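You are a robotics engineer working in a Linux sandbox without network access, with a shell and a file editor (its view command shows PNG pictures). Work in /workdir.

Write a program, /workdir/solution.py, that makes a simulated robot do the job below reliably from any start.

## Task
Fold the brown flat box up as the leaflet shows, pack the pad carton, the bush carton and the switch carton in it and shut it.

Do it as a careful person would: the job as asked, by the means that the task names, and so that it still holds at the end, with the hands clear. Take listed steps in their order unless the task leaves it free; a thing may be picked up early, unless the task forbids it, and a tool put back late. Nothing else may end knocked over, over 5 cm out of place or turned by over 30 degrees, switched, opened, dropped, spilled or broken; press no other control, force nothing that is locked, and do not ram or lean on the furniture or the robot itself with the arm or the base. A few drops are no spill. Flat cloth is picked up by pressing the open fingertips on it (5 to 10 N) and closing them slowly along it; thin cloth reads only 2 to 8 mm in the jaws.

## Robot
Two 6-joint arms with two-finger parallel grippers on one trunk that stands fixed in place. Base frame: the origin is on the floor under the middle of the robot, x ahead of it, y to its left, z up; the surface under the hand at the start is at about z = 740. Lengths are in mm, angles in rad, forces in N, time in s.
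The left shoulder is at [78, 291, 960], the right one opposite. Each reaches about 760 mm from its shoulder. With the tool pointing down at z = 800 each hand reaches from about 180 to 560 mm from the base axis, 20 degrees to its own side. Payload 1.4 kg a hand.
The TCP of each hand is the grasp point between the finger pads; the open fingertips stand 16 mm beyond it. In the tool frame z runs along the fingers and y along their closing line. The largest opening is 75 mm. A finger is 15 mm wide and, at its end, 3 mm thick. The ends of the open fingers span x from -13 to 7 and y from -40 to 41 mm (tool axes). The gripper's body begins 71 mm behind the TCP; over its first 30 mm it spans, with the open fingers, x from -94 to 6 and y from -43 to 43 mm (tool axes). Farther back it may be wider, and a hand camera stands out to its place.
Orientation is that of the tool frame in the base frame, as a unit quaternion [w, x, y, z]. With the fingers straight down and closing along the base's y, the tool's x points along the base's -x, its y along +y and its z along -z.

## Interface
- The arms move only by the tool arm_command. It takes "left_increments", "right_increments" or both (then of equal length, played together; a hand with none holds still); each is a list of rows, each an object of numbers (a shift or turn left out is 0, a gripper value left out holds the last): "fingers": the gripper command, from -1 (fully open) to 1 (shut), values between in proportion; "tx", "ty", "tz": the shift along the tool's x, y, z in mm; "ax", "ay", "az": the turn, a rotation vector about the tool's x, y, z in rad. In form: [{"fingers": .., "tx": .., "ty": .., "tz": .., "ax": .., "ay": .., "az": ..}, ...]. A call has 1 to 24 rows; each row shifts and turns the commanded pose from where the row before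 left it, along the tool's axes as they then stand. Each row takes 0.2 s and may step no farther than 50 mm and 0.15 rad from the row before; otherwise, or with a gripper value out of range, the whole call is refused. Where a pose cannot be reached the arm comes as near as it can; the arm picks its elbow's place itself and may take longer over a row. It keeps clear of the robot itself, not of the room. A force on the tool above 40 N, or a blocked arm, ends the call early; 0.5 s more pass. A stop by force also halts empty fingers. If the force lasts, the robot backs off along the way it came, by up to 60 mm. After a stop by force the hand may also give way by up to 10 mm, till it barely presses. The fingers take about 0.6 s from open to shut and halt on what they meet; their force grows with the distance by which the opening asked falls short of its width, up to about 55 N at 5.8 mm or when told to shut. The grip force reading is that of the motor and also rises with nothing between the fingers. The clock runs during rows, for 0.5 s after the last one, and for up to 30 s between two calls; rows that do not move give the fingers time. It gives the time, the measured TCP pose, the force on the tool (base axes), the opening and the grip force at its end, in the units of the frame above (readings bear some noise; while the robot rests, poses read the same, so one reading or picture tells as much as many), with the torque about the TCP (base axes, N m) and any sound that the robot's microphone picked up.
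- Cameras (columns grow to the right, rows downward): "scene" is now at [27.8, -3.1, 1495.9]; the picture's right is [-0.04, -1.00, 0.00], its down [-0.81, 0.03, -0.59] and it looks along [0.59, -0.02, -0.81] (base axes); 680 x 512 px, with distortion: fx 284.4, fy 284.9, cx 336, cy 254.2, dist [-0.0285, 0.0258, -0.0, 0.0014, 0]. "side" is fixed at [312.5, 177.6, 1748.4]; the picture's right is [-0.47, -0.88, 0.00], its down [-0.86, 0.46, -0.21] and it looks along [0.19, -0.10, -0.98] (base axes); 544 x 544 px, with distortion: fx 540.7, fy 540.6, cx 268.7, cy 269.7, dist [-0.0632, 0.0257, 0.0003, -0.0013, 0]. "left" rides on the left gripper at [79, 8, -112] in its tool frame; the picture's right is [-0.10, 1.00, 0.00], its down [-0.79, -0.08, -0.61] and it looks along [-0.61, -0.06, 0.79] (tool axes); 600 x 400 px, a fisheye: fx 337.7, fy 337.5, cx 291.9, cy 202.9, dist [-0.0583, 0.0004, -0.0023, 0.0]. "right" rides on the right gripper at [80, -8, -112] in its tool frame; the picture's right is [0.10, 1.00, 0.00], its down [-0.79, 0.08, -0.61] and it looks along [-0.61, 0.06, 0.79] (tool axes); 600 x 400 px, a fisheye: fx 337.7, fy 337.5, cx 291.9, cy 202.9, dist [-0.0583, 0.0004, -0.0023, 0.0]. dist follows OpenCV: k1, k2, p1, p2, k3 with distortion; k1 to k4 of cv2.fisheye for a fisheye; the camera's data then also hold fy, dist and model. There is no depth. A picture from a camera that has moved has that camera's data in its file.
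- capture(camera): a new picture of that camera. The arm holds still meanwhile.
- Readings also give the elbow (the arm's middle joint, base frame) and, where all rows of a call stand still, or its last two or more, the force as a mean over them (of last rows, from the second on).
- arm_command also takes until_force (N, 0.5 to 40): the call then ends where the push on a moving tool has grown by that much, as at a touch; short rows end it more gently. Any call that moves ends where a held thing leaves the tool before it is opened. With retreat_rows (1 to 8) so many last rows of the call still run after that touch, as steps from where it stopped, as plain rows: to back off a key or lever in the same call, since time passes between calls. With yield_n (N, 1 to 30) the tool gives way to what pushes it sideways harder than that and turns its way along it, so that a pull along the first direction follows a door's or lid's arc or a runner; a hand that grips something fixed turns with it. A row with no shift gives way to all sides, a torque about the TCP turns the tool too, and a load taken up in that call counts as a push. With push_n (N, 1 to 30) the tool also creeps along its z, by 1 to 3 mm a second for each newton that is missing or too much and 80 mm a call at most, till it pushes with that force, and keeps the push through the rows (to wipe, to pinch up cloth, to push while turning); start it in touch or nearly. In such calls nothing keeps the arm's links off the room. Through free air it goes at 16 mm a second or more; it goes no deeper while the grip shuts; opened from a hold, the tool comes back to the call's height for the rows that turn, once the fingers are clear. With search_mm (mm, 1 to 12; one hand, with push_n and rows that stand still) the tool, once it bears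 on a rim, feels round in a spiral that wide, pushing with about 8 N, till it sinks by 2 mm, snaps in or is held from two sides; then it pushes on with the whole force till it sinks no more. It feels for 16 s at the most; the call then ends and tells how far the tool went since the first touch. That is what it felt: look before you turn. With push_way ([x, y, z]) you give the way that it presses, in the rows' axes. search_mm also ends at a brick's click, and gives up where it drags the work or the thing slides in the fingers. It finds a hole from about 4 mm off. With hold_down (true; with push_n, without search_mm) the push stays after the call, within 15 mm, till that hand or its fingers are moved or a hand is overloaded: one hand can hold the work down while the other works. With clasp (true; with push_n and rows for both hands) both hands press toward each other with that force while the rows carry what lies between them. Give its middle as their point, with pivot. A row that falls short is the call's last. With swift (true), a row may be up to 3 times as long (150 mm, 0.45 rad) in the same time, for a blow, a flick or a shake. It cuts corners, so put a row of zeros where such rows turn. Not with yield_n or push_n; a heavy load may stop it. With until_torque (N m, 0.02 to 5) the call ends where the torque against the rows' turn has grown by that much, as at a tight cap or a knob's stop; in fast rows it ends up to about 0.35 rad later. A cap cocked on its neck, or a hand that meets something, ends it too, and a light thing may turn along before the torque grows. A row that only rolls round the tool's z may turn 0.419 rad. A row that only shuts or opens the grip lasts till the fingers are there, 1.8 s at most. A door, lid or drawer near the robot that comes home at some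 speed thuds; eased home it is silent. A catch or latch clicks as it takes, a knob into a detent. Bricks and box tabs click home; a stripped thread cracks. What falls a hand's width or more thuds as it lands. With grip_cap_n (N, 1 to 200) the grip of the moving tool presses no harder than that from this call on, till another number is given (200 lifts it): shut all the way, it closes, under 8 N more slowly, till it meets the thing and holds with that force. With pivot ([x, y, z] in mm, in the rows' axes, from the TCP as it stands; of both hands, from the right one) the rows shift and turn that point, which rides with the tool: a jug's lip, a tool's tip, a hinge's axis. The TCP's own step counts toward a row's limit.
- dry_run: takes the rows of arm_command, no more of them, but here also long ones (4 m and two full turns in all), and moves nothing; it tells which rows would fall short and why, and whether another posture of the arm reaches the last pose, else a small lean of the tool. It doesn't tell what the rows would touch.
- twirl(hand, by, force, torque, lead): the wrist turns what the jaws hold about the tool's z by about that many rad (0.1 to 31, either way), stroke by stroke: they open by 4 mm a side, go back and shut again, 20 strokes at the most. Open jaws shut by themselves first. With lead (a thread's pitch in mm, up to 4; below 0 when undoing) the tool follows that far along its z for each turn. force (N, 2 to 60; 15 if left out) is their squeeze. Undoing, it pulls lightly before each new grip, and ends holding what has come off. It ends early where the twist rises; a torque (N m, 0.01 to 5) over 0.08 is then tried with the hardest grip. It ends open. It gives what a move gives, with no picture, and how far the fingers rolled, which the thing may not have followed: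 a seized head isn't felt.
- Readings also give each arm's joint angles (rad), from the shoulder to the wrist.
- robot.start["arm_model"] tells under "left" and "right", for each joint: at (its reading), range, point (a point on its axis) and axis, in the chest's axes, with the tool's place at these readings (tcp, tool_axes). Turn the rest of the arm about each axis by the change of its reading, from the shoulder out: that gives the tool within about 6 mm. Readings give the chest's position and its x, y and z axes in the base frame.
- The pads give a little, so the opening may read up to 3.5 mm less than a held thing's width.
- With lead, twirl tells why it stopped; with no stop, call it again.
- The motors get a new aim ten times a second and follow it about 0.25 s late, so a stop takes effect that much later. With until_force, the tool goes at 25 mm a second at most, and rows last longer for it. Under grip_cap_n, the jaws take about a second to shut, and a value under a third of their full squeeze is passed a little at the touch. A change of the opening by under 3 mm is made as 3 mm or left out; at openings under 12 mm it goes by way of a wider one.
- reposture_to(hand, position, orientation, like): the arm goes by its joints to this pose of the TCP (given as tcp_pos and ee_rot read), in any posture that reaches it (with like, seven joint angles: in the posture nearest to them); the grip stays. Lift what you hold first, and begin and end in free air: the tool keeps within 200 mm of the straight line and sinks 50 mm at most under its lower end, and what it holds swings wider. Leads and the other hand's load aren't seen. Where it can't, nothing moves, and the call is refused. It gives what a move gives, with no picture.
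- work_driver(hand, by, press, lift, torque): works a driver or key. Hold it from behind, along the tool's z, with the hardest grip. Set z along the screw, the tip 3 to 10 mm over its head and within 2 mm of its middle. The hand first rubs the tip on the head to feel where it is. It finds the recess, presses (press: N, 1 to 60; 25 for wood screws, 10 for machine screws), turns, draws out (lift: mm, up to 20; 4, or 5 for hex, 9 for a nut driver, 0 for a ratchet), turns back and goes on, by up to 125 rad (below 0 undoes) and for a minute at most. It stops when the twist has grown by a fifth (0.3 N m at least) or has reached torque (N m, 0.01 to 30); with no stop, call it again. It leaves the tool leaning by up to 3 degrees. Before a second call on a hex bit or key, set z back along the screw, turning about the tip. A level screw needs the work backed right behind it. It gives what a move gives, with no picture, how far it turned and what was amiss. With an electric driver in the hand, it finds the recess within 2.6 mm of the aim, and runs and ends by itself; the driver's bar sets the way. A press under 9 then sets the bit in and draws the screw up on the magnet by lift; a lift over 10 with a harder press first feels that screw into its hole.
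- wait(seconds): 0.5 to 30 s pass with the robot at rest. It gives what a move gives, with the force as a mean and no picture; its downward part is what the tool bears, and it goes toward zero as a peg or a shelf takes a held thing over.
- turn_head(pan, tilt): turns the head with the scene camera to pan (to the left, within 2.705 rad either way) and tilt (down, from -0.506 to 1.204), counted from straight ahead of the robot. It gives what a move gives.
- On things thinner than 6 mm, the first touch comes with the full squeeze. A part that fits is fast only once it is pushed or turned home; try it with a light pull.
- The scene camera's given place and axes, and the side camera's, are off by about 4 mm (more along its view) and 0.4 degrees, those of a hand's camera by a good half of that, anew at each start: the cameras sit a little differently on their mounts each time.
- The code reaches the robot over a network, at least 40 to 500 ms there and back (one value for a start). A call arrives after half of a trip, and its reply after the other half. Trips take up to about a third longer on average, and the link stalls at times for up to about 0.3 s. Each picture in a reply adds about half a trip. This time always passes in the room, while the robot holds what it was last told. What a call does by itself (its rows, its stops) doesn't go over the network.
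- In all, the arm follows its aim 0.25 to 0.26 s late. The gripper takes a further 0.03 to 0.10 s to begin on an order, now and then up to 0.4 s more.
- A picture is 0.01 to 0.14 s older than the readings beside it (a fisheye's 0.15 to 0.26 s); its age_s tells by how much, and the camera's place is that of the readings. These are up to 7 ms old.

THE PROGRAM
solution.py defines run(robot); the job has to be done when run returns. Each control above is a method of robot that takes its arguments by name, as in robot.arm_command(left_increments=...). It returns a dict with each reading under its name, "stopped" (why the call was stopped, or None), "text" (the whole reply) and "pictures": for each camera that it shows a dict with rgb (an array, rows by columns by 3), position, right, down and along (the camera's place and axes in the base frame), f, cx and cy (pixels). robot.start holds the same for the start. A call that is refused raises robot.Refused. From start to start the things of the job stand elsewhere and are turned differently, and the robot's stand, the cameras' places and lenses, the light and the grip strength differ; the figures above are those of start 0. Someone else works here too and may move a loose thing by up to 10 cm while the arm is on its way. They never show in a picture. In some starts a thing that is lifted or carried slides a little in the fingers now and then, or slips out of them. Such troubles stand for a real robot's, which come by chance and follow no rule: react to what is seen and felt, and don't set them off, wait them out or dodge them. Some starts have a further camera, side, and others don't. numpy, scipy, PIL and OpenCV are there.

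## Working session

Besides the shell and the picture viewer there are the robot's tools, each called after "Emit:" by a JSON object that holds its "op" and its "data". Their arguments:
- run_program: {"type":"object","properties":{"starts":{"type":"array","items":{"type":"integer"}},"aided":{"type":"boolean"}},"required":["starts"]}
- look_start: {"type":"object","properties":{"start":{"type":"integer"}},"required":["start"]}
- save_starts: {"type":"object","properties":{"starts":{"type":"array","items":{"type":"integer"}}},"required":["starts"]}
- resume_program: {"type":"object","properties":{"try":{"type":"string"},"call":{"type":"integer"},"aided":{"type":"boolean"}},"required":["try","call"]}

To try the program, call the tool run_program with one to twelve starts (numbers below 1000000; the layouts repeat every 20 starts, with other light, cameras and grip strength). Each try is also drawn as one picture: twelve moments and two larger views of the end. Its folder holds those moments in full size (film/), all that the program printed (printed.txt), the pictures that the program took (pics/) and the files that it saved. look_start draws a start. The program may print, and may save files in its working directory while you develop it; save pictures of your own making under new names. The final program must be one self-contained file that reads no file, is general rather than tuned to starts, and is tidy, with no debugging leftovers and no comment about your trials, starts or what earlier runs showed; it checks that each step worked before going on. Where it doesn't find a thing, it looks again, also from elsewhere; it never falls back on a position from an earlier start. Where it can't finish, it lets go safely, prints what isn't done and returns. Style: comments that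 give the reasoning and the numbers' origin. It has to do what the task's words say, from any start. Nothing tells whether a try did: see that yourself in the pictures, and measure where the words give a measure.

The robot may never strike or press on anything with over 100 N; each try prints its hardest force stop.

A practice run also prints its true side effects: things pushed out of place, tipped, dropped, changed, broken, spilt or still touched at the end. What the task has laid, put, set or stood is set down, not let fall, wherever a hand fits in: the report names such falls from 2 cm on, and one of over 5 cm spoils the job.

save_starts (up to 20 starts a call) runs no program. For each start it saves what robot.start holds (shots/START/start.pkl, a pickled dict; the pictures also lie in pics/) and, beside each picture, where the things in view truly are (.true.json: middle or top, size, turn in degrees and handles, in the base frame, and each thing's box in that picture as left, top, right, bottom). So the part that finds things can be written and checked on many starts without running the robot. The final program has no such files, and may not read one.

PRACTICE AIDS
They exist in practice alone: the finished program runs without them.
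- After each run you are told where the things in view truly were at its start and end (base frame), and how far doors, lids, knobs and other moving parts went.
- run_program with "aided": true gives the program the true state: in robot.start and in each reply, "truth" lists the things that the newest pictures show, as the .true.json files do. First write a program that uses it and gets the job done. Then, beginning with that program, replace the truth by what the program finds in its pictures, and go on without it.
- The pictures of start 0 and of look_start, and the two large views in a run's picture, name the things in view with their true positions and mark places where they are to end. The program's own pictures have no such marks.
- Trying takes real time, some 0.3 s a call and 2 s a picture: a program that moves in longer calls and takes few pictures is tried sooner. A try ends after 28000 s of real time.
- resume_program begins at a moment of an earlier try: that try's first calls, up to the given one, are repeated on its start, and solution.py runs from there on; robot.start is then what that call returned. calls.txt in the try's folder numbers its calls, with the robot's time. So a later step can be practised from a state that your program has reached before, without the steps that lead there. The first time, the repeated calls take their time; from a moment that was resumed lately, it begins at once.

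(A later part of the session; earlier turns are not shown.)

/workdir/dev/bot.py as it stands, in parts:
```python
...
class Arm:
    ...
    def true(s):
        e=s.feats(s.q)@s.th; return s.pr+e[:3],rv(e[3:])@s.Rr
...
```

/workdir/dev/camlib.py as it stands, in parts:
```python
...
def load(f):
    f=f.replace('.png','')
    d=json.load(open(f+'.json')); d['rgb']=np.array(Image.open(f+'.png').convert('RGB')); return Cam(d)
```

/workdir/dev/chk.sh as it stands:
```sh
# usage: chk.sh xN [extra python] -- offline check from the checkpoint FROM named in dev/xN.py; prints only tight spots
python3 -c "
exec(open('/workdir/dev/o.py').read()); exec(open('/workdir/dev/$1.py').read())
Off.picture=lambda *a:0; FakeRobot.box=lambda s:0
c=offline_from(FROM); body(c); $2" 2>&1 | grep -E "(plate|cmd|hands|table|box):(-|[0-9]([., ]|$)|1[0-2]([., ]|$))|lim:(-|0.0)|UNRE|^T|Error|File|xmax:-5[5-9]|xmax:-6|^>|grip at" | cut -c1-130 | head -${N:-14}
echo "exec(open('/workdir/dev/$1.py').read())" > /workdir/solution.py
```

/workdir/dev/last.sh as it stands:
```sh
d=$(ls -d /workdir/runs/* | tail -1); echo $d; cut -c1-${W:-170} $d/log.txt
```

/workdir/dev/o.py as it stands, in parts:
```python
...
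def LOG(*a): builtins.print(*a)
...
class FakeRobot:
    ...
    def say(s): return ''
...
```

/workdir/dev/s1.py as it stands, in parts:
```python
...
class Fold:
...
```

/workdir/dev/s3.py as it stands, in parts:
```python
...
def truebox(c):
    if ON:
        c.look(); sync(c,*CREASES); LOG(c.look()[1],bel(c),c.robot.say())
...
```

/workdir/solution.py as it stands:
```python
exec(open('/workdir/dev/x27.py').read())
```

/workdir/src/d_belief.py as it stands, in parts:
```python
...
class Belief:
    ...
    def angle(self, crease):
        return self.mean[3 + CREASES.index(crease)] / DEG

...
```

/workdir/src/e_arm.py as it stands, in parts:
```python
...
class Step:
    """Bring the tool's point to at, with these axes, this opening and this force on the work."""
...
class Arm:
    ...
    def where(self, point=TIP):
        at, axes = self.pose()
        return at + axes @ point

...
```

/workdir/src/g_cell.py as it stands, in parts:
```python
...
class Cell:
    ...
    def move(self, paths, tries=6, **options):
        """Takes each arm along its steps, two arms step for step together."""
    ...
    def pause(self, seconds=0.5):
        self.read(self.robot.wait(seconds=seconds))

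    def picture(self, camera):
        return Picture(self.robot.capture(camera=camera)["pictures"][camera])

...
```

```bash
cd /workdir; cat dev/s3.py dev/s4.py; cat dev/o.py
```

```text
exec(open('/workdir/dev/s2.py').read())
def P(c,name,x,y,z=0): t,R=c.belief.shape().frames[name]; return t+R@vec(x,y,z)
def truebox(c):
    if ON:
        c.look(); sync(c,*CREASES); LOG(c.look()[1],bel(c),c.robot.say())
def grip_front(c,a,x=0):
    sh=c.belief.shape(); axes=hand_axes(-UP,vec(-1,0,0)*abs(sh.axes[0,0])+vec(0,-1,0)*sh.axes[1,0]*np.sign(sh.axes[0,0])); at=W(c,x,-67.9,24)
    c.go(a,Step(at+UP*80,axes,opening=40,speed=230),Step(at,axes,speed=80)); c.go(a,Step(at,axes,opening=0),Step(at,axes),Step(at,axes),grip_cap_n=25)
    return at,axes
def raise_back(c,L,R,h,top=100):
    at,axes=h; f=Fold(c,0,71.5,(0,1),.5); cam=vec(-1,0,0); Rr=226.5
    piv=W(c,0,-73,0); Q=rot(f.M[:,1]*-6*DEG)
    c.go(L,Step(piv+Q@(at-piv)+UP*8,Q@axes,speed=40)); LOG('lifted',c.robot.say(),flap(c))
    def S(u,z,lean,Fu=0,Fz=0,speed=150): return Step(f.hinge+u*f.out+z*UP,f.axes(lean,cam),TIP,0,Fu*f.out+Fz*UP,speed)
    c.go(R,S(Rr+20,70,30,speed=230),S(Rr+20,8,30),S(Rr-12,8,30,speed=60)); LOG('under',c.robot.say(),R.where(),flap(c))
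    def E(t,d=28,lean=30): return S(Rr*np.cos(t*DEG)-d*np.sin(lean*DEG)+6,Rr*np.sin(t*DEG)-d*np.cos(lean*DEG),lean,-.5*np.sin(t*DEG),.5*np.cos(t*DEG))
    c.go(R,E(9)); c.go(L,Step(at,axes,speed=30),Step(at,axes,force=-UP*8,speed=60)); LOG('down',c.robot.say(),R.where(),flap(c))
    for ts in((15,25,35),(45,55,65),(75,85,top)):
        c.go(R,*[E(t) for t in ts]); LOG(ts,c.robot.say(),R.where(),flap(c))
        pass
    c.go(R,*[E(t) for t in(85,70,55,42)],S(Rr*.74+40,Rr*.67,30)); LOG('rest',c.robot.say())
    c.belief.expect('back',50,5); c.belief.expect('lid',3,3)
def turn(c,a,key,root,u,v,r,top,log=True,pitches=(0,)):
    t_,R_=c.belief.shape().frames[PANELS[key][0]]; h=t_+R_@vec(*root,0); u,v,w=R_@vec(*u,0),R_@vec(*v,0),R_[:,2]
    d=lambda t:u*np.cos(t*DEG)+w*np.sin(t*DEG)
    t0=c.belief.angle(key); cands=[]; A=lambda t,s,p:hand_axes(-v,s*d(t))@rot(vec(0,p*DEG,0))
    for s in(1,-1):
        for p in pitches:
            ts=None
            for t in range(top,int(t0)-10,-8):
                if reach_margin(a,h+r*d(t),A(t,s,p))<.14: break
                ts=t
            if ts is not None: cands.append((max(ts,t0,0)+abs(p-pitches[0])*.2,ts,s,p))
    _,ts,s,p=min(cands); ts=max(ts,t0)
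    def S(t,op,z=0,ta=None,**k): return Step(h+r*d(t)+v*z,A(t if ta is None else ta,s,p),TIP,op,**k)
    def go(n,*sts,**k):
        c.go(a,*sts,**k)
        if log: e=a.where()-sts[-1].at; LOG('  ',n,vec(e@u,e@w,e@v),'op %.1f'%a.opening,'F',vec(a.felt@u,a.felt@w,a.felt@v),c.robot.say())
    LOG('  turn',key,'from %.0f'%t0,'grip at',ts,s,p)
    tm=(t0+ts)/2; op=min(75,40+(ts-t0)*.7)
    up=S(tm,op,70,ts,speed=230); up.axes=eased(a,up.at,up.axes)
    c.go(a,up,S(tm,op,0,ts,speed=80),S(ts,min(op,30),speed=40),S(ts,16),S(ts,16)); go('grip',S(ts,0),S(ts,0),S(ts,0))
    go('top',*[S(t,0,speed=100) for t in np.linspace(ts,top,14)[1:]])
    c.pause(10); rest=.585*(top-17)
    up=S(rest,30,70,speed=230); up.axes=eased(a,up.at,up.axes)
    go('back',*[S(t,0,speed=100) for t in np.linspace(top,rest,6)[1:]],S(rest,30),S(rest,30),S(rest,30,30,speed=100),up)
    c.belief.expect(key,rest,4)
def wing(c,a,sx,top=155): turn(c,a,('wing',sx),(97*sx,220),(sx,0),(0,1),31,top)
def carry(c,a,h,goal,press=8):
    at,axes=h; m=c.belief.mean; o0=vec(m[0],m[1],TABLE); Q=rot(UP*wrap(goal[2]-m[2])); at2=vec(goal[0],goal[1],TABLE)+Q@(at-o0)
    c.go(a,Step(at,axes,speed=60),Step(at+UP*8,axes,speed=60),Step(at2+UP*8,Q@axes,speed=100),Step(at2,Q@axes,speed=30),Step(at2,Q@axes,force=-UP*press,speed=60))
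    m[:3]=goal; c.belief.shaken(4,2); return at2,Q@axes
def flap(c):
    if ON: c.picture('scene'); return c.robot.T['brown flat box lid flap']['centre']
def raise_back(c,L,R,h,top=20):
    at,axes=h; f=Fold(c,0,71.5,(0,1),.5); cam=vec(-1,0,0); Rr=226.5
    piv=W(c,0,-73,0); Q=rot(f.M[:,1]*-9*DEG)
    c.go(L,Step(piv+Q@(at-piv)+UP*6,Q@axes,speed=40)); LOG('lifted',c.robot.say(),flap(c))
    def S(u,z,lean,Fu=0,Fz=0,speed=150): return Step(f.hinge+u*f.out+z*UP,f.axes(lean,cam),TIP,0,Fu*f.out+Fz*UP,speed)
    c.go(R,S(Rr+25,80,30,speed=230),S(Rr+15,10,45),S(Rr-48,10,45,speed=60)); LOG('under',c.robot.say(),R.where(),flap(c))
    def E(t,lid,F=.7):
        p=51*f.rad(t)+135*f.rad(t+lid); return S(p@f.out,p[2],np.interp(t,(30,80),(45,25)),F*f.tan(t+lid)@f.out,F*f.tan(t+lid)[2])
    c.move({R:[E(5,0),E(5,0)],L:[Step(at,axes,speed=30),Step(at,axes,force=-UP*8,speed=60)]}); LOG('down',c.robot.say(),R.where(),flap(c))
    for ts in(((15,5),(25,10),(40,13)),((55,13),(70,13),(80,13)),((90,13),(90,top))):
        c.go(R,*[E(*t) for t in ts]); LOG(ts,c.robot.say(),R.where()-E(*ts[-1]).at)
        pass
    c.go(R,*[E(t,0,0) for t in(85,70,55,42,36)],S(Rr*.74+50,Rr*.67,35)); LOG('rest',c.robot.say())
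    c.belief.expect('back',46,5); c.belief.expect('lid',3,3)
def ear(c,a,sx,sy,top=166,lean=1,r=41,log=True):
    key=('ear',sx,sy); sh=c.belief.shape(); u=sh.axes[:,1]*sy; w=-sh.axes[:,0]*sx
    w,v=w*np.cos(lean*DEG)+UP*np.sin(lean*DEG),UP*np.cos(lean*DEG)-w*np.sin(lean*DEG); h=W(c,101.5*sx,68*sy,1.5)+v*30
    d=lambda t:u*np.cos(t*DEG)+w*np.sin(t*DEG)
    t0=c.belief.angle(key)
    cands=[]; A=lambda t,s,p:hand_axes(-v,s*d(t))@rot(vec(0,p*DEG,0))
    for s in(1,-1):
        for p in(0,-10,10):
            ts=None
            for t in range(top,int(t0)-10,-8):
                if reach_margin(a,h+r*d(t),A(t,s,p))<.14: break
                ts=t
            if ts is not None: cands.append((max(ts,t0,0)+abs(p)*.5,ts,s,p))
    _,ts,s,p=min(cands); ts=max(ts,t0)
    def S(t,op,z=0,ta=None,F=0,**k): return Step(h+r*d(t)+v*z,A(t if ta is None else ta,s,p),TIP,op,F*d(t+90),**k)
    def go(n,*sts,**k):
        c.go(a,*sts,**k)
        if log: e=a.where()-sts[-1].at; LOG('  ',n,vec(e@u,e@w,e@v),'op %.1f'%a.opening,'F',vec(a.felt@u,a.felt@w,a.felt@v),c.robot.say())
    LOG('  ear',key,'from',t0,'grip at',ts,s,p)
    tm=(t0+ts)/2; op=min(75,40+(ts-t0)*.7)
    up=S(tm,op,70,ts,speed=230); up.axes=eased(a,up.at,up.axes)
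    go('down',up,S(tm,op,0,ts,speed=80))
    go('at',S(ts,min(op,30),speed=40),S(ts,16),S(ts,16)); go('grip',S(ts,0),S(ts,0),S(ts,0))
    go('half',*[S(t,0,speed=100) for t in np.linspace(ts,90,8)[1:]])
    go('top',*[S(t,0,speed=100) for t in np.linspace(90,top,6)[1:]])
    c.pause(6); rest=.585*(top-17)+3
    up=S(rest,30,70,speed=230); up.axes=eased(a,up.at,up.axes)
    go('back',*[S(t,0,speed=100) for t in np.linspace(top,rest,6)[1:]],S(rest,30),S(rest,30),S(rest,30,30,speed=100),up)
exec(open('/workdir/dev/s3.py').read())
class Lid:
    def __init__(s,c,a,psi=28):
        s.c,s.a,s.psi=c,a,psi; s.f=Fold(c,0,71.5,(0,1),.5); s.near=c.belief.shape().axes[:,0]*-np.sign(c.belief.shape().axes[0,0])
    def crease(s,be,la): return s.f.hinge+51*s.f.rad(be)+133*s.f.rad(la)
    def S(s,be,la,ph=None,op=0,r=18,pull=0,F=0,speed=100,shift=ZERO):
        ph=la if ph is None else ph; f=s.f
        ax=hand_axes(-f.rad(ph)*np.cos(s.psi*DEG)-s.near*np.sin(s.psi*DEG),s.near)
        return Step(s.crease(be,la)+r*f.rad(ph)+shift,ax,TIP,op,pull*f.rad(la)+F*f.tan(la),speed)
    def go(s,n,*sts,**k):
        c=s.c; c.go(s.a,*sts,**k); e=s.a.where()-sts[-1].at
        if ON: c.picture('scene'); LOG('  ',n,e@s.f.M,'op %.1f'%s.a.opening,'F',(s.a.felt@s.f.M).round(),c.robot.say())
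def raise_back(c,L,R,h,tilt=32):
    at,axes=h; l=Lid(c,R); f=l.f; piv=W(c,0,-73,0); Q=lambda t:rot(f.M[:,1]*-t*DEG)
    T=lambda t,**k:Step(piv+Q(t)@(at-piv),Q(t)@axes,speed=100,**k); sh=lambda t:piv+Q(t)@(f.hinge-piv)-f.hinge
    c.go(L,*[T(t) for t in np.linspace(0,tilt,5)[1:]])
    be,la=tilt-4,tilt-6
    c.go(R,l.S(be,la,la+10,70,r=90,speed=230,shift=sh(tilt))); l.go('at',l.S(be,la,la+5,70,shift=sh(tilt)),l.S(be,la,la+5,20,shift=sh(tilt)),l.S(be,la,la+5,0,shift=sh(tilt)),l.S(be,la,la+5,0,shift=sh(tilt)),grip_cap_n=200)
    ts=np.linspace(tilt,0,5)[1:]
    c.move({L:[T(t) for t in ts]+[T(0,force=-UP*8)],R:[l.S(be,la+4,la+5,shift=sh(t)) for t in ts]+[l.S(be,la+4,la+5)]})
    l.go('half',*[l.S(b,b+8,b+4,pull=1.5,F=.7) for b in(35,48,60)])
    l.go('up',*[l.S(b,b+10,b+2,pull=1.5,F=.8) for b in(72,82,90)]); c.pause(3)
    l.go('prefold',*[l.S(b,100,94,pull=p,F=1) for b,p in((75,0),(60,-1),(45,-2.5),(28,-4))]); c.pause(3)
    l.go('rest',l.S(33,88,pull=-2),l.S(39,73),l.S(39,73,op=40),l.S(39,73,op=40),l.S(39,73,op=40,r=80))
    c.belief.expect('back',39,5); c.belief.expect('lid',34,5)
def fold_flap(c,a,be1=20,la1=32,ph1=160,psi=28):
    l=Lid(c,a,psi); be=c.belief.angle('back'); la=be+c.belief.angle('lid')
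    c.go(a,l.S(be,la,op=60,r=90,speed=230)); l.go('at',l.S(be,la,op=60),l.S(be,la,op=20),l.S(be,la),l.S(be,la),grip_cap_n=200)
    mix=lambda k,p0,p1:np.array(p0)*(1-k)+np.array(p1)*k
    top=(be1,la1,ph1)
    l.go('top',*[l.S(*mix(k,(be,la,la),top),F=-1.2*k) for k in np.linspace(0,1,9)[1:]]); c.pause(5)
    rest=.6*(ph1-la1-17); end=(be-5,la-18,la-18+rest)
    l.go('rest',*[l.S(*mix(k,top,end)) for k in np.linspace(0,1,5)[1:]],l.S(*end,op=30),l.S(*end,op=30),l.S(*end,op=30,r=70))
    c.belief.expect('back',end[0],5); c.belief.expect('lid',end[1]-end[0],5); c.belief.expect('flap',rest,5)
def wing(c,a,sx,top=160): turn(c,a,('wing',sx),(97*sx,222),(sx,0),(0,1),31,top)
def grip_front(c,a,x=-55,pitch=0,cam=1):
    sh=c.belief.shape(); near=sh.axes[:,0]*-np.sign(sh.axes[0,0]); axes=hand_axes(-UP*np.cos(pitch*DEG)-near*np.sin(pitch*DEG),near*cam); at=W(c,0,-67.9,24)+near*x
    c.go(a,Step(at+UP*80,axes,opening=40,speed=230),Step(at,axes,speed=80)); c.go(a,Step(at,axes,opening=0),Step(at,axes),Step(at,axes),grip_cap_n=25)
    return at,axes
def wing(c,a,sx,top=168,p=0): turn(c,a,('wing',sx),(97*sx,224),(sx,0),(0,1),31,top,pitches=(p,))
def let_go(c,a,h):
    at,axes=h; c.go(a,Step(at,axes,speed=60),Step(at,axes,opening=30),Step(at,axes),Step(at+UP*70,axes))
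def shut(c,L,R):
    f=Fold(c,0,71.5,(0,1),.5); cam=vec(-1,0,0); be0=c.belief.angle('back'); la0=be0+c.belief.angle('lid')
    def S(la,lean,op,be=None,a=22,F=0,Fu=0,gap=0,speed=100):
        be=np.interp(la,(la0,150),(be0,76)) if be is None else be
        C=f.hinge+51*f.rad(be)+133*f.rad(la); axes=f.axes(-lean,cam,-10); h=axes[:,2]; n=f.tan(la)
        tip=C+(a*h if h@n<0 else -a*f.rad(la))-1.5*n+gap*f.out
        return Step(tip,axes,vec(0,np.sign(axes[:,1]@f.out)*op/2,15),op,F*n+Fu*f.out,speed)
    def go(n,*sts,r=None):
        c.move({L:sts,R:[r]*len(sts)} if r else {L:sts})
        if ON: c.picture('scene'); LOG('  ',n,(L.where(sts[-1].point)-sts[-1].at)@f.M,'op %.1f'%L.opening,'F',(L.felt@f.M).round(),(R.where()-r.at)@f.M if r else '',c.robot.say())
    s0=S(la0,0,70,gap=20); up=Step(s0.at+UP*80,s0.axes,s0.point,70,speed=230); up.axes=eased(L,up.at,up.axes,up.point)
    c.go(L,up,s0); go('up',*[S(la,0,70,F=.4) for la in np.linspace(la0,95,4)])
    go('over',S(110,4,70,F=.5),S(125,10,70,F=.6)); go('140',S(140,16,70,F=.8)); go('150',S(150,20,70,F=1))
    ax=f.axes(18,cam); B=lambda u,z=38,F=0,**k:Step(f.hinge+u*f.out+z*UP,ax,TIP,0,-F*f.out,**k)
    c.go(R,B(45,110,speed=230),B(35)); go('fence',S(153,20,70,88,F=1),r=B(4,F=1,speed=40))
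    go('flap',S(155,22,45,88,F=1,Fu=1),S(156,24,29,88,F=.5,Fu=2.5),r=B(4,F=3.5))
    go('in',S(161,26,29,88,F=1,Fu=2.5,speed=30),S(165,26,29,88,F=1.5,Fu=2.5,speed=30),r=B(4,F=3.5))
    go('free',S(166,5,40,88,F=1.5,speed=30),r=B(4,F=1.5))
    go('down',S(173,0,40,90,F=2,speed=30),r=B(4,F=1.5)); go('home',S(180,0,40,90,F=4,speed=30),r=B(4,F=1.5))
    go('press',S(180,0,40,90,F=10,speed=30),r=B(4,F=1.5)); c.pause(3)
    go('off',S(180,0,40,90),r=B(30)); st=S(180,0,40,90); st.at=st.at+UP*90; go('away',st,r=B(50,120)); c.pause(10); truebox(c)
def pack(c,name,slot):
    c.picture('scene'); t=c.robot.T[name] if ON else TT[name]; at=vec(*t['centre'][:2],TABLE+4); a=c.left if at[1]>0 else c.right; w=t['size'][1]; LOG(name,t['size'],t['yaw'])
    best=None; long=rot(UP*t['yaw']*DEG)[:,0]; sh=c.belief.shape(); to=W(c,slot,0,7.5)
    for s in(1,-1):
      for s2 in(1,-1):
        for p in(0,10,-10,20,-20,30,-30):
          for ln in(0,10,-10,20,-20):
            A=hand_axes(-UP,long*s)@rot(vec(0,p*DEG,0)); A=rot(long*ln*DEG)@A; B=hand_axes(-UP,sh.axes[:,1]*s2)@rot(vec(0,p*DEG,0)); cost=abs(p)+2*abs(ln)+40*max(0,-B[:,2]@sh.axes[:,1])
            if (best is None or cost<best[0]) and min(reach_margin(a,at,A),reach_margin(a,to,B))>.15: best=cost,A,B,p,ln
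    _,A,B,p,ln=best; LOG('  ',p,ln)
    up=lambda at,A,h,**k:Step(at+UP*h,eased(a,at+UP*h,A),**k)
    c.go(a,up(at,A,200,opening=min(75,w+30),speed=230),up(at,A,30),Step(at,A,speed=60)); c.go(a,Step(at,A,opening=0),Step(at,A),Step(at,A),Step(at,A),grip_cap_n=20); LOG('   op',a.opening)
    c.go(a,up(at,A,30,speed=80),up(at,A,200),up(to,B,200,speed=200),up(to,B,55),Step(to+UP*6,B,speed=80),Step(to,B,force=-UP*1,speed=20))
    c.go(a,Step(to,B,opening=w+10),Step(to,B),Step(to,B),up(to,B,55,speed=80),up(to,B,200)); park(c,a)
    if ON: c.picture('scene'); LOG('  ',c.robot.T[name]['centre'],c.robot.T[name]['yaw'],to,c.robot.say())
def shut(c,L,R):
    f=Fold(c,0,71.5,(0,1),.5); cam=vec(-1,0,0); be0=c.belief.angle('back'); la0=be0+c.belief.angle('lid')
    def S(la,s,lean,op,be=None,F=0,Fu=0,gap=0,speed=100):
        be=np.interp(la,(la0,150),(be0,76)) if be is None else be; axes=f.axes(lean,cam); n=f.tan(la)
        return Step(f.hinge+51*f.rad(be)+s*f.rad(la)-(3+gap)*n,axes,vec(0,-np.sign(axes[:,1]@f.out)*op/2,15),op,F*n-Fu*f.out,speed)
    def V(la,be=87,s=52,z=36,**k):
        st=S(la,s,30,60,be,**k); d=f.hinge+z*f.rad(be)-1.5*f.tan(be)-st.at
        return S(la,s,np.arctan2(-d[2],d@f.out)/DEG,np.linalg.norm(d),be,**k)
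    B=lambda y,z,lean,F=0,Fz=0,speed=60:Step(W(c,0,y,z),f.axes(-lean,cam),TIP,0,F*f.out+Fz*UP,speed)
    def go(n,r,l=None):
        c.move({R:r,L:l if isinstance(l,list) else [l]*len(r)} if l else {R:r})
        if ON: c.picture('scene'); LOG('  ',n,((R.where(R.step.point)-R.step.at)@f.M)[::2],'op %.1f'%R.opening,'F',(R.felt@f.M)[::2].round(),'L',((L.where()-L.step.at)@f.M)[::2],(L.felt@f.M)[::2].round(),c.robot.say())
    s0=S(la0,27,60,0,gap=22); up=Step(s0.at+UP*110+f.out*150,f.axes(35,cam),speed=230,opening=0); low=Step(s0.at+UP*20+f.out*70,s0.axes)
    go('at',[up,low,s0],[B(-110,150,10,speed=230),B(-110,100,30,speed=230),B(-76,25,38)])
    go('up',[S(la0,27,60,0,be0),S(70,27,52,0,40,F=.8),S(88,27,42,0,55,F=1.2)],B(-75,25,38,1))
    go('over',[S(106,25,36,0,70,F=1.8),S(120,23,34,40,82,F=2.3)],B(-75,25,38,2))
    go('130',[S(130,23,34,60,90,F=2.7)],B(-75,25,38,2))
    go('147',[S(140,30,34,75,90,F=3),S(147,42,34,75,89,F=2.7)],B(-75,25,38,2))
    go('V',[V(152,F=2.3,Fu=1,speed=40)],B(-75,25,38,2))
    go('to flap',[V(152,F=2.3)]*3,[B(-84,40,30),B(-90,66,20),B(-82,66,20)])
    go('flap',[V(152,F=1.5,Fu=1.5),V(152,F=2,Fu=2.5)],[B(-70,66,20,1.2),B(-59,66,20,2.5)])
    go('in',[V(158,F=3,Fu=2.5,speed=20),V(163,F=4,Fu=2.5,speed=20)],[B(-59,60,20,2.5),B(-59,58,20,2.5)])
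    go('in2',[V(168,F=5,Fu=2.5,speed=20)],B(-60,58,20,2.5))
    go('free',[V(169,F=4,Fu=1,speed=20)]*2,[B(-75,60,20),B(-85,100,20)])
    go('home',[V(175,90,F=5,Fu=1,speed=20),V(180,90,F=8,Fu=1,speed=20)])
    go('press',[V(180,90,F=8,Fu=1)]*3,[B(-52,75,15),B(-52,54,15,speed=30),B(-52,54,15,Fz=-10)]); c.pause(5)
    go('off',[S(180,60,30,75,90),S(180,60,30,75,90,gap=80)])
    c.go(L,B(-52,54,15),B(-52,64,15,speed=10),B(-52,150,15)); truebox(c); c.pause(20); truebox(c)
TT={'pad carton':dict(centre=[377,341],yaw=-11,size=[74,54,17]),'bush carton':dict(centre=[601,-307],yaw=54,size=[60,32,20]),'switch carton':dict(centre=[410,-372],yaw=-56,size=[64,30,22])}
# offline: runs skills with an ideal robot and reports clearances
import os; os.makedirs('/tmp/o',exist_ok=True); os.chdir('/tmp/o')
exec(open('/workdir/dev/h.py').read())
V=vec; rv=rot; D2R=DEG
exec(open('/workdir/dev/geo.py').read())
from PIL import Image
import builtins
def LOG(*a): builtins.print(*a)
class KK:
    def __init__(s,a): s.a=a
    def chain(s,q):
        p,R,pts,J=s.a.chain(q); return p,R,pts,J[3:].T
def parts(a,q,op): p,R=a.chain(q)[:2]; return hand_parts(p,R,op,KK(a),q)
HULLS={n:Hull([(x,y,z) for x,y in PANELS[n][3] for z in(-1.5,1.5)],nm(n)) for n in NAMES}
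def boxp(sh): return [(HULLS[n],t,R) for n,(t,R) in sh.frames.items()]
class FakeRobot:
    n=0; last={}
    def say(s): return ''
    def angles(s): return {}
class Off:
    verbose=True; frames=[]; leaf=560
    def move(s,paths,**o):
        worst={}
        def note(k,g):
            if k not in worst or g[0]<worst[k][0]: worst[k]=g
        for steps in zip(*paths.values()):
            for a,st in zip(paths,steps):
                try: a.plan(st)
                except Trouble as e: LOG('   UNREACHABLE',e); raise
                if st.opening is not None: a.opening=st.opening
                a.joints=a.goal_joints+FLEX*a.lead; a.reading=a.chain(a.joints)[:2]
                q=a.commanded_joints; note('lim',(round(min((q-a.limits[:,0]).min(),(a.limits[:,1]-q).min()),2),a.name[0]))
                note('lead',(-round(np.linalg.norm(a.command[0]-a.reading[0])),a.name[0]))
            P={a:parts(a,a.goal_joints,a.opening) for a in s.arms}; Q={a:parts(a,a.commanded_joints,a.opening) for a in s.arms}
            note('hands',gap(P[s.left],P[s.right],60)); note('cmd',(round(bgap(rballs(s.left,s.left.commanded_joints),rballs(s.right,s.right.commanded_joints))),))
            for a in paths:
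                note('plate',min(gap(Q[a],PLATE),gap(P[a],PLATE))); z=lowest([h for h in P[a] if h[0].name[:3]!='tip']); note('table',(round(z[0]-740),z[1]))
                note('box',gap([h for h in P[a] if h[0].name[:3]!='tip'],boxp(s.belief.shape()),30))
                note('xmax',(-round(max(((h.v@R.T+p)@vec(1,0,-.25)).max()+185 for h,p,R in P[a])),))
        Off.frames.append([(P[s.left],(90,90,200)),(P[s.right],(90,170,90)),(boxp(s.belief.shape()),(200,160,110)),(PLATE,(80,80,80))])
        if s.verbose: LOG('  ',len(Off.frames)-1,sys._getframe(1).f_code.co_name if sys._getframe(1).f_code.co_name!='go' else sys._getframe(2).f_code.co_name,' '.join(k+':'+','.join(str(x) for x in v if x!='') for k,v in worst.items() if not (k in('hands','cmd') and v[0]>=60 or k=='plate' and v[0]>=40 or k=='box' and v[0]>=30 or k=='table' and v[0]>20 or k=='lim' and v[0]>.3 or k=='lead' and v[0]>-40 or k=='xmax' and v[0]>-520)))
    def look(s,arm=None,**k): return None,(100,100)
    def pause(s,*a,**k): pass
def offline(box,cls=None,mirror=False):
    cls=cls or Cell; r=FakeRobot(); r.start=pickle.load(open('/workdir/shots/13/start.pkl','rb'))
    c=type('O',(Off,cls),{})(r); c.belief.mean[:3]=box[0],box[1],box[2]*DEG
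    for a in c.arms:
        a.joints=a.solve(vec(300,420*a.side,935),hand_axes(-UP,vec(-1,0,0)))[0]; a.reading=a.chain(a.joints)[:2]; a.restart()
    return c
def show(ids,eyes=((0,0,1),(0.01,1,.1)),at=(370,30,790),scale=.9):
    ims=[[render(Off.frames[i],vec(*at)+1000*vec(*e),vec(*at),(440,400),scale) for i in ids] for e in eyes]
    Image.fromarray(np.vstack([np.hstack(r) for r in ims])).save('/workdir/pics/m.png')
def balls(a,q,op):
    p,R,pts,J=a.chain(q); ax=J[3:].T
    B=[(x,y,-68,27) for x in(-75,-45,-14) for y in(-22,22)]+[(x,s*(op/2+10),z,r) for s in(1,-1) for x,z,r in((-3,-5,10),(-12,-28,18),(-8,-55,17),(-45,-50,17),(-82,-60,16))]+[(-44,0,z,34) for z in(-105,-140,-170)]+[(81,y,-116,26) for y in(-8,8)]+[(35,0,-107,14)]
    B=np.array(B,float); w=pts[4]-ax[4]*((pts[4]-pts[3])@ax[4])
    A=[(*w,36),(*(w+unit(pts[4]-w)*35),36)]+[(*(pts[3]+(pts[2]-pts[3])*k),42) for k in(0,.2,.4,.6,.8,1)]
    return np.vstack([np.c_[B[:,:3]@R.T+p,B[:,3]],A])
def rballs(a,q):
    p,R,pts,J=a.chain(q); B=np.array([(-45,0,-190,53),(-42,0,-140,42),(-42,0,-86,38),(-25,0,-45,38),(0,0,-10,30),(86,0,-112,14)],float)
    return np.vstack([np.c_[B[:,:3]@R.T+p,B[:,3]],[(*pts[4],52),(*pts[3],66)]+[(*(pts[3]+(pts[2]-pts[3])*k),45) for k in(.25,.5,.75)]])
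def bgap(A,B): return (np.linalg.norm(A[:,None,:3]-B[None,:,:3],axis=2)-A[:,None,3]-B[None,:,3]).min()
def pgap(A): return (np.linalg.norm(np.maximum(np.c_[A[:,0]-162,np.maximum(A[:,2]-862,805-A[:,2])],0),axis=1)-A[:,3]).min()
def record(c,a,fn):
    # runs fn, gives the worker's true and commanded balls
    out=[]; plan=a.plan
    def spy(st):
        r=plan(st); op=a.opening if st.opening is None else st.opening; out.append((balls(a,a.goal_joints,op),rballs(a,a.commanded_joints))); return r
    a.plan=spy; v=Off.verbose; Off.verbose=False
    try: fn()
    finally: del a.plan; Off.verbose=v
    return np.vstack([o[0] for o in out]),np.vstack([o[1] for o in out])
def best_hold(c,h,rec,spots,force=16,tilts=(0,5,10,15,20),rolls=range(-110,111,15),n=4):
    res=[]
    for x,y in spots:
        at=W(c,x,y,3); best=[]
        for t in tilts:
            for r in rolls:
                ax=easy_axes(h,at,t,r); q,m=h.solve(at-ax@TIP,ax)
                if m<.1: continue
                F=-UP*force; ql=q+h.chain(q)[3].T@(np.r_[F,np.cross(ax@TIP,F)]/1000)/STIFFNESS
                if min((ql-h.limits[:,0]).min(),(h.limits[:,1]-ql).min())<.05: continue
                A,B=balls(h,q,0),balls(h,ql,0); g=(bgap(A,rec[0]),bgap(rballs(h,ql),rec[1]),pgap(B))
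                best.append((round(min(g)),t,r,[round(v) for v in g]))
        if best: res.append(((x,y),sorted(best)[::-1][:2]))
    for r in res: LOG(r)
def offline_from(path,cls=None):
    cls=cls or Cell; c=restore(FakeRobot(),path,type('O',(Off,cls),{}))
    for a in c.arms: a.joints=a.goal_joints
    return c
LINK,SPH=pickle.load(open('/workdir/dev/spheres.pkl','rb'))
def rballs(a,q):
    p,Rr,pts,J=a.chain(q); ax=J[3:].T
    F=[(o,hand_axes(z,x)) for o,z,x in((pts[1],ax[1],pts[2]-pts[1]),(pts[3],ax[3],pts[2]-pts[3]),(pts[3],ax[3],ax[4]),(pts[4],ax[4],ax[5]))]+[(p,Rr)]
    return np.array([(*(F[k][0]+F[k][1]@s[:3]),s[3]) for k,s in zip(LINK,SPH)])
def stance(a,yaw,pitch):
    return hand_axes(-UP,rot(UP*yaw*DEG)@vec(1,0,0))@rot(vec(0,pitch*DEG,0))
def best_stance(c,h,rec,spots,force=16,pitches=(-25,-15,0,15,25),yaws=range(0,360,15),op=70):
    for x,y in spots:
        at=W(c,x,y,3); best=[]
        for t in pitches:
            for r in yaws:
                ax=stance(h,r,t); q,m=h.solve(at-ax@TIP,ax)
                if m<.1: continue
                F=-UP*force; ql=q+h.chain(q)[3].T@(np.r_[F,np.cross(ax@TIP,F)]/1000)/STIFFNESS
                if min((ql-h.limits[:,0]).min(),(h.limits[:,1]-ql).min())<.05: continue
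                A,B=balls(h,q,op),balls(h,ql,op); g=(bgap(A,rec[0]),bgap(rballs(h,ql),rec[1]),pgap(B))
                best.append((round(min(g)),r,t,[round(v) for v in g]))
        if best: LOG((x,y),sorted(best)[::-1][:3])
```

View /workdir/start0/pics/000_scene.png

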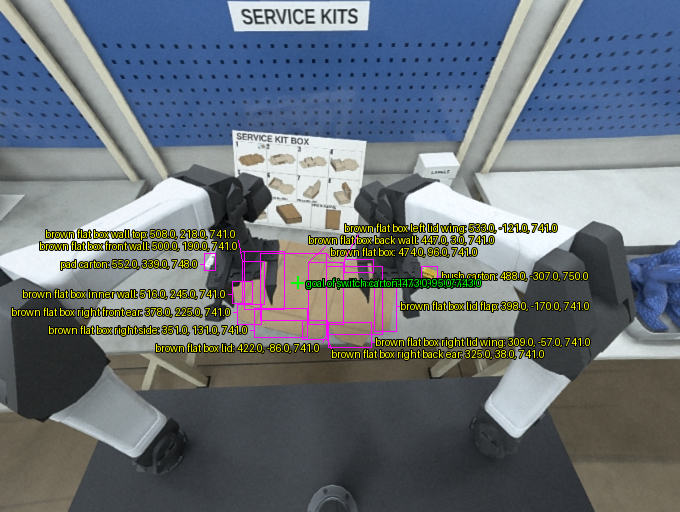

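```bash
cd /workdir; W=220 sh dev/last.sh; ls runs/079*; ls runs/079*/pics | tail -20; cat dev/sh.py; python3 -c "
import json
d=json.load(open('shots/13/pics/000_scene.true.json')) if 1 else 0
for t in (d if isinstance(d,list) else d.get('things',d)): print(str(t)[:330])
"
```

```text
/workdir/runs/079_start13
   at [ 5.4 -0.7] op 0.0 F [ 1. -1.] L [ 2.6 -0.5] [-0.  1.] #316 box [369, -6, 741] -180.0 t0 front=90 top=81 inner=98 back=25 lid=26 flap=70 s-=90 w+=91 w-=92 e++=92 e-+=90
   up [ 1.3 -0.8] op 0.0 F [ 1. -2.] L [5.  0.7] [-1. -1.] #318 box [369, -8, 741] -180.0 t0 back=54 lid=35
   over [-1.9  2.2] op 40.0 F [2. 4.] L [5.5 2.1] [-2.  1.] #320 box [369, -9, 741] -180.0 t0 back=77 lid=52
   130 [-2.4  2.4] op 60.2 F [2. 4.] L [5.6 2.2] [-1.  1.] #322 box [370, -9, 741] -180.0 t0 back=81 lid=59
   147 [ 4.  -5.4] op 75.0 F [3. 2.] L [5.6 2.2] [-2.  1.] #324 back=90
   V [ 5.7 -6.1] op 61.9 F [2. 1.] L [5.6 2.2] [-3.  2.] #326 lid=62 s+=91
   to flap [ 5.9 -6.5] op 61.9 F [1. 3.] L [ 3.5 -3.7] [-0. -0.] #328 
   flap [ 1.2 -1.8] op 61.9 F [3. 4.] L [5.  1.7] [-6. -1.] #330 box [370, -1, 741] 179.0 t0 lid=54 flap=106
   in [-3.4  5.1] op 58.8 F [3. 6.] L [ 5.6 -1. ] [-2. -1.] #332 box [370, 6, 741] -180.0 t0 lid=59 flap=120
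   in2 [-3.8  9.1] op 58.8 F [ 6. 10.] L [ 5.4 -1.3] [-2. -3.] #334 box [370, 8, 741] -180.0 t0 
   free [-4.6  9. ] op 59.1 F [ 4. 10.] L [-11.9 -11.7] [-2. -4.] #336 box [370, 9, 741] -180.0 t0 lid=60 flap=48
   home [-2.3 18.5] op 56.0 F [ 5. 15.] L [-16.7 -13.1] [-5. -2.] #338 lid=64 flap=36
   press [ 0.8 13.6] op 56.3 F [ 3. 14.] L [-26.1   0.6] [-7. 16.] #340 box [370, 6, 741] -179.0 t0 back=87 lid=75 flap=87
   off [ 4.2 -7.2] op 75.0 F [-0. -1.] L [-25.8   0.7] [-5. 17.] #343 back=74 lid=54 flap=73
(63, 95) belief [367.7  -5.4 180.5] front=90 top=82 inner=97 back=78 lid=54 flap=73 s+=90 w+=91 e++=92 e+-=90 s-=91 w-=92 e-+=90 e--=90 #346 box [371, -11, 741] 180.0 t0 back=79
(58, 97) belief [367.8  -6.7 180.5] front=90 top=82 inner=97 back=78 lid=54 flap=73 s+=90 w+=91 e++=92 e+-=90 s-=91 w-=92 e-+=90 e--=90 #349 
calls.txt
film
film.png
log.txt
pics
printed.txt
solution.py
385_scene.json
385_scene.png
387_scene.json
387_scene.png
389_scene.json
389_scene.png
391_scene.json
391_scene.png
393_scene.json
393_scene.png
396_scene.json
396_scene.png
398_scene.json
398_scene.png
399_scene.json
399_scene.png
401_scene.json
401_scene.png
402_scene.json
402_scene.png
import sys,glob,numpy as np,cv2
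from PIL import Image
cols,sc=int(sys.argv[1]),float(sys.argv[2]); ims=[np.array(Image.open(f).convert('RGB')) for f in sys.argv[3:]]
h=max(i.shape[0] for i in ims); w=max(i.shape[1] for i in ims); M=np.zeros((h*((len(ims)+cols-1)//cols),w*cols,3),'u1')
for k,i in enumerate(ims):
    i=i.copy(); cv2.putText(i,sys.argv[3+k].split('/')[-1][:-4],(4,22),0,.8,(255,255,0),2); M[k//cols*h:k//cols*h+i.shape[0],k%cols*w:k%cols*w+i.shape[1]]=i
Image.fromarray(cv2.resize(M,None,fx=sc,fy=sc,interpolation=cv2.INTER_AREA)).save('/workdir/pics/m.png')
{'name': 'brown flat box', 'centre': [374.0, 34.0, 741.0], 'size': [203.0, 143.0, 3.0], 'yaw': 172.0, 'tilt': 0, 'foot_top_z': [740.0, 743.0], 'box': [277, 239, 348, 321]}
{'name': 'pad carton', 'centre': [377.0, 341.0, 748.0], 'size': [74.0, 54.0, 17.0], 'yaw': -11.0, 'tilt': 0, 'foot_top_z': [740.0, 757.0], 'box': [166, 262, 202, 297]}
{'name': 'brown flat box inside', 'top': [374.0, 32.0, 743.0], 'size': [176.0, 106.0], 'yaw': 172.0}
{'name': 'bush carton', 'centre': [601.0, -307.0, 750.0], 'size': [60.0, 32.0, 20.0], 'yaw': 54.0, 'tilt': 0, 'foot_top_z': [740.0, 760.0]}
{'name': 'switch carton', 'centre': [410.0, -372.0, 751.0], 'size': [64.0, 30.0, 22.0], 'yaw': -56.0, 'tilt': 0, 'foot_top_z': [740.0, 762.0], 'box': [467, 247, 497, 269]}
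{'name': 'brown flat box lid flap', 'centre': [335.0, -240.0, 741.0], 'handles': [[333.0, -254.0, 741.0]], 'moves': 'turns', 'axis': [-0.99, 0.14, 0.0], 'pivot': [338.0, -219.0, 741.0], 'now': 0.0, 'shut_open': [90.0, 0.0], 'box': [423, 253, 444, 325]}
{'name': 'brown flat box lid', 'centre': [348.0, -153.0, 741.0], 'moves': 'turns', 'axis': [-0.99, 0.14, 0.0], 'pivot': [357.0, -87.0, 741.0], 'now': -0.0, 'shut_open': [90.0, 0.0], 'box': [365, 246, 425, 328]}
{'name': 'brown flat box right side', 'centre': [248.0, 52.0, 741.0], 'moves': 'turns', 'axis': [0.14, 0.99, 0.0], 'pivot': [274.0, 48.0, 741.0], 'now': 0.0, 'shut_open': [90.0, 0.0], 'box': [274, 315, 340, 344]}
{'name': 'brown flat box right lid wing', 'centre': [232.0, -140.0, 741.0], 'handles': [[215.0, -150.0, 741.0]], 'moves': 'turns', 'axis': [0.14, 0.99, 0.0], 'pivot': [252.0, -140.0, 741.0], 'now': 0.0, 'shut_open': [90.0, 0.0], 'box': [367, 321, 421, 346]}
{'name': 'brown flat box right front ear', 'centre': [262.0, 148.0, 741.0], 'handles': [[269.0, 170.0, 741.0]], 'moves': 'turns', 'axis': [0.99, -0.14, 0.0], 'pivot': [257.0, 119.0, 741.0], 'now': -0.0, 'shut_open': [90.0, 0.0], 'box': [249, 313, 279, 337]}
{'name': 'brown flat box left lid wing', 'centre': [462.0, -173.0, 741.0], 'handles': [[476.0, -187.0, 741.0]], 'moves': 'turns', 'axis': [-0.14, -0.99, 0.0], 'pivot': [444.0, -167.0, 741.0], 'now': 0.0, 'shut_open': [90.0, 0.0], 'box': [371, 234, 420, 251]}
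{'name': 'brown flat box right back ear', 'centre': [235.0, -44.0, 741.0], 'handles': [[236.0, -66.0, 741.0]], 'moves': 'turns', 'axis': [-0.99, 0.14, 0.0], 'pivot': [238.0, -16.0, 741.0], 'now': 0.0, 'shut_open': [90.0, 0.0], 'box': [338, 322, 365, 345]}
{'name': 'brown flat box back wall', 'centre': [360.0, -62.0, 741.0], 'moves': 'turns', 'axis': [-0.99, 0.14, 0.0], 'pivot': [364.0, -37.0, 741.0], 'now': -0.0, 'shut_open': [90.0, 0.0], 'box': [341, 243, 370, 324]}
{'name': 'brown flat box front wall', 'centre': [388.0, 130.0, 741.0], 'moves': 'turns', 'axis': [0.99, -0.14, 0.0], 'pivot': [384.0, 105.0, 741.0], 'now': -0.0, 'shut_open': [90.0, 0.0], 'box': [254, 257, 289, 316]}
{'name': 'brown flat box wall top', 'centre': [392.0, 159.0, 741.0], 'moves': 'turns', 'axis': [0.99, -0.14, 0.0], 'pivot': [391.0, 155.0, 741.0], 'now': -0.0, 'shut_open': [90.0, 0.0], 'box': [253, 262, 267, 312]}
{'name': 'brown flat box inner wall', 'centre': [396.0, 187.0, 741.0], 'handles': [[398.0, 204.0, 741.0]], 'moves': 'turns', 'axis': [0.99, -0.14, 0.0], 'pivot': [392.0, 162.0, 741.0], 'now': -0.0, 'shut_open': [90.0, 0.0], 'box': [232, 265, 260, 312]}
```

```bash
cd /workdir; ls runs/079*/film; python3 dev/sh.py 2 1.0 $(ls runs/079*/film/* | tail -4); ls pics | head -50; tail -5 runs/079*/printed.txt | cut -c1-300
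```

```text
00_576s.png
01_640s.png
02_665s.png
03_668s.png
04_670s.png
05_673s.png
06_676s.png
07_679s.png
08_684s.png
09_696s.png
10_717s.png
11_717s.png
leaf0.png
m.png
m2.png
ortho.png
rect.png
scenes0.png
scenes1.png
```

View /workdir/pics/m.png

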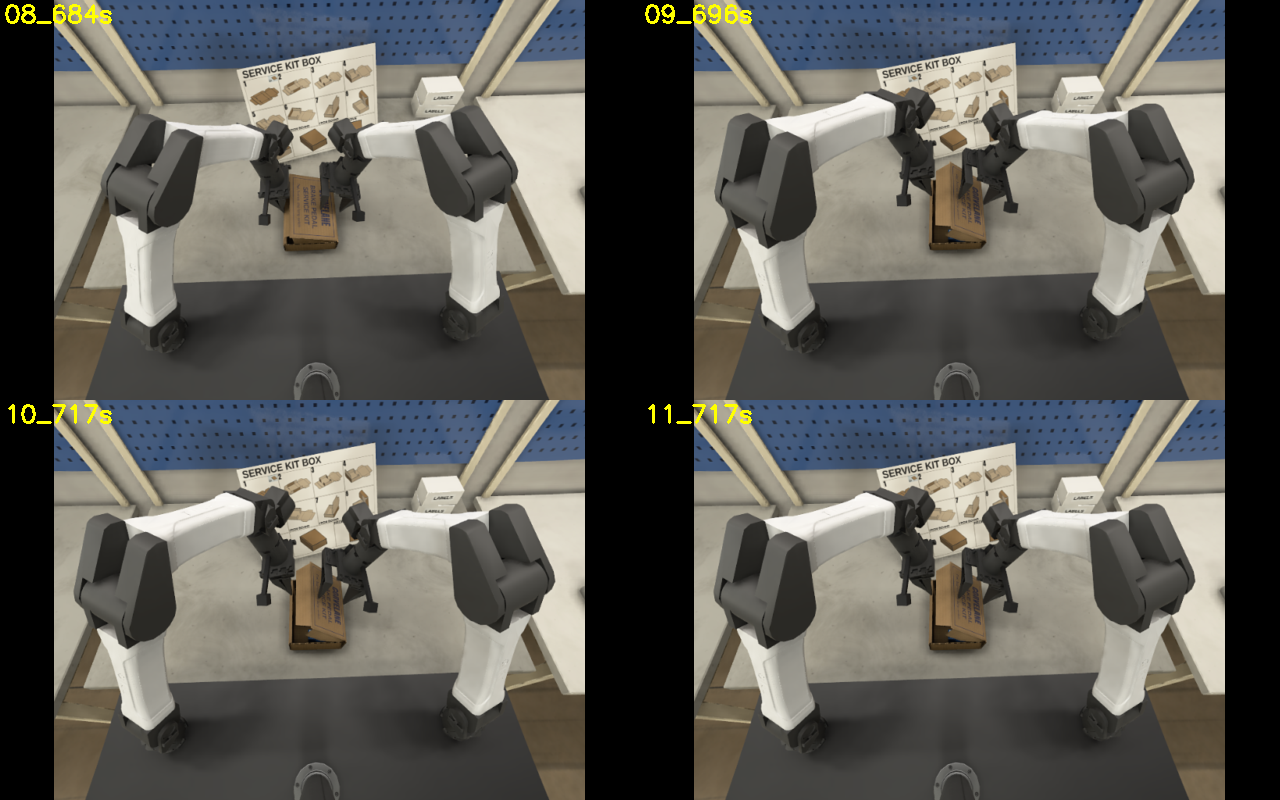

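```bash
cd /workdir; cat >> dev/s4.py <<'E'
def shut(c,L,R):
    f=Fold(c,0,71.5,(0,1),.5); cam=vec(-1,0,0); be0=c.belief.angle('back'); la0=be0+c.belief.angle('lid')
    def S(la,s,lean,op,be=None,F=0,Fu=0,gap=0,speed=100):
        be=np.interp(la,(la0,150),(be0,76)) if be is None else be; axes=f.axes(lean,cam); n=f.tan(la)
        return Step(f.hinge+51*f.rad(be)+s*f.rad(la)-(3+gap)*n,axes,vec(0,-np.sign(axes[:,1]@f.out)*op/2,15),op,F*n-Fu*f.out,speed)
    def V(la,be=87,s=52,z=36,**k):
        st=S(la,s,30,60,be,**k); d=f.hinge+z*f.rad(be)-1.5*f.tan(be)-st.at
        return S(la,s,np.arctan2(-d[2],d@f.out)/DEG,np.linalg.norm(d),be,**k)
    B=lambda y,z,lean,F=0,Fz=0,speed=60:Step(W(c,0,y,z),f.axes(-lean,cam),TIP,0,F*f.out+Fz*UP,speed)
    def C(la,ph,r=25,a=22,F=0,Fu=0,gap=0,speed=60,lean=None,op=None):
        k=f.hinge+51*f.rad(89)+133*f.rad(la); up=k-a*f.rad(la)-(1.5+gap)*f.tan(la); lo=k+r*f.rad(la+ph)-1.5*f.tan(la+ph); d=up-lo
        axes=f.axes(-np.arctan2(d[2],d@f.out)/DEG if lean is None else -lean,cam); op=op or np.linalg.norm(d)
        return Step(up,axes,vec(0,np.sign(axes[:,1]@f.out)*op/2,15),op,F*f.tan(la)+Fu*f.out,speed)
    def go(n,r,l=None):
        c.move({R:r,L:l if isinstance(l,list) else [l]*len(r)} if l else {R:r})
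        if ON: c.picture('scene'); LOG('  ',n,((R.where(R.step.point)-R.step.at)@f.M)[::2],'op %.1f'%R.opening,'F',(R.felt@f.M)[::2].round(),'L',((L.where(L.step.point)-L.step.at)@f.M)[::2],(L.felt@f.M)[::2].round(),c.robot.say())
    s0=S(la0,27,60,0,gap=22); up=Step(s0.at+UP*110+f.out*150,f.axes(35,cam),speed=230,opening=0); low=Step(s0.at+UP*20+f.out*70,s0.axes)
    go('at',[up,low,s0],[B(-110,150,10,speed=230),B(-110,100,30,speed=230),B(-76,25,38)])
    go('up',[S(la0,27,60,0,be0),S(70,27,52,0,40,F=.8),S(88,27,42,0,55,F=1.2)],B(-75,25,38,1))
    go('over',[S(106,25,36,0,70,F=1.8),S(120,23,34,40,82,F=2.3)],B(-75,25,38,2))
    go('130',[S(130,23,34,60,90,F=2.7)],B(-75,25,38,2))
    go('147',[S(140,30,34,75,90,F=3),S(147,42,34,75,89,F=2.7)],B(-75,25,38,2))
    go('V',[V(148,F=2.3,speed=40)],B(-75,25,38,1))
    go('to flap',[V(148,F=2.3)]*4,[B(-90,30,38),B(-125,110,25,speed=150),C(150,70,gap=25,lean=20,op=60,speed=150),C(152,70,lean=20,op=60)])
    go('lid',[V(152,F=.5)],[C(156,72,F=1,lean=20,op=50)])
    go('flap',[V(152,Fu=1.5),V(152,Fu=4)],[C(156,85,F=1,Fu=1.5),C(156,108,F=1,Fu=4)])
    go('in',[V(152,Fu=4)]*2,[C(161,108,F=1,Fu=4,speed=30),C(166,103,F=1.5,Fu=4,speed=30)])
    go('free',[V(152,Fu=2),V(152,Fu=.5)],[C(166,90,F=1.5,Fu=2,lean=15,op=36),C(167,90,F=1.5,lean=0,op=50)])
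    go('down',[V(152,Fu=.5)],[C(174,90,F=2.5,lean=0,op=50,speed=30)])
    go('home',[V(152,Fu=.5)],[C(180,90,F=4,lean=0,op=50,speed=30)])
    go('press',[V(152,Fu=.5)],[C(180,90,F=10,lean=0,op=50,speed=30)]); c.pause(5)
    go('off',[S(180,60,30,75,90,gap=30),S(180,60,30,75,90,gap=110)])
    c.go(L,C(180,90,lean=0,op=50,speed=30),C(180,90,lean=0,op=50,gap=10,speed=10),C(180,90,lean=0,op=50,gap=110)); truebox(c); c.pause(20); truebox(c)
E
sh dev/chk.sh x27
```

```text
   0 shut lim:0.27,r box:9.5,body,lid
   1 shut box:-17.9,motor,flap
   2 shut box:-15.4,motor,flap
   3 shut box:-17.4,motor,flap
   4 shut box:-16.7,motor,flap
   5 shut box:-23.4,motor,flap
   6 shut hands:48.8,tip-,tip+ box:-23.4,motor,flap
   7 shut hands:51.8,tip-,tip+ box:-14.6,motor,flap
   8 shut hands:48.3,tip-,tip+ box:-14.6,motor,flap
   9 shut hands:48.7,tip-,tip+ box:-14.6,motor,flap
   10 shut hands:52.5,tip-,tip+ box:-14.6,motor,flap
   11 shut hands:49.6,tip-,tip+ box:-14.6,motor,flap
   12 shut hands:48.7,tip-,tip+ box:-14.6,motor,flap
   13 shut hands:48.7,tip-,tip+ box:-14.6,motor,flap
```

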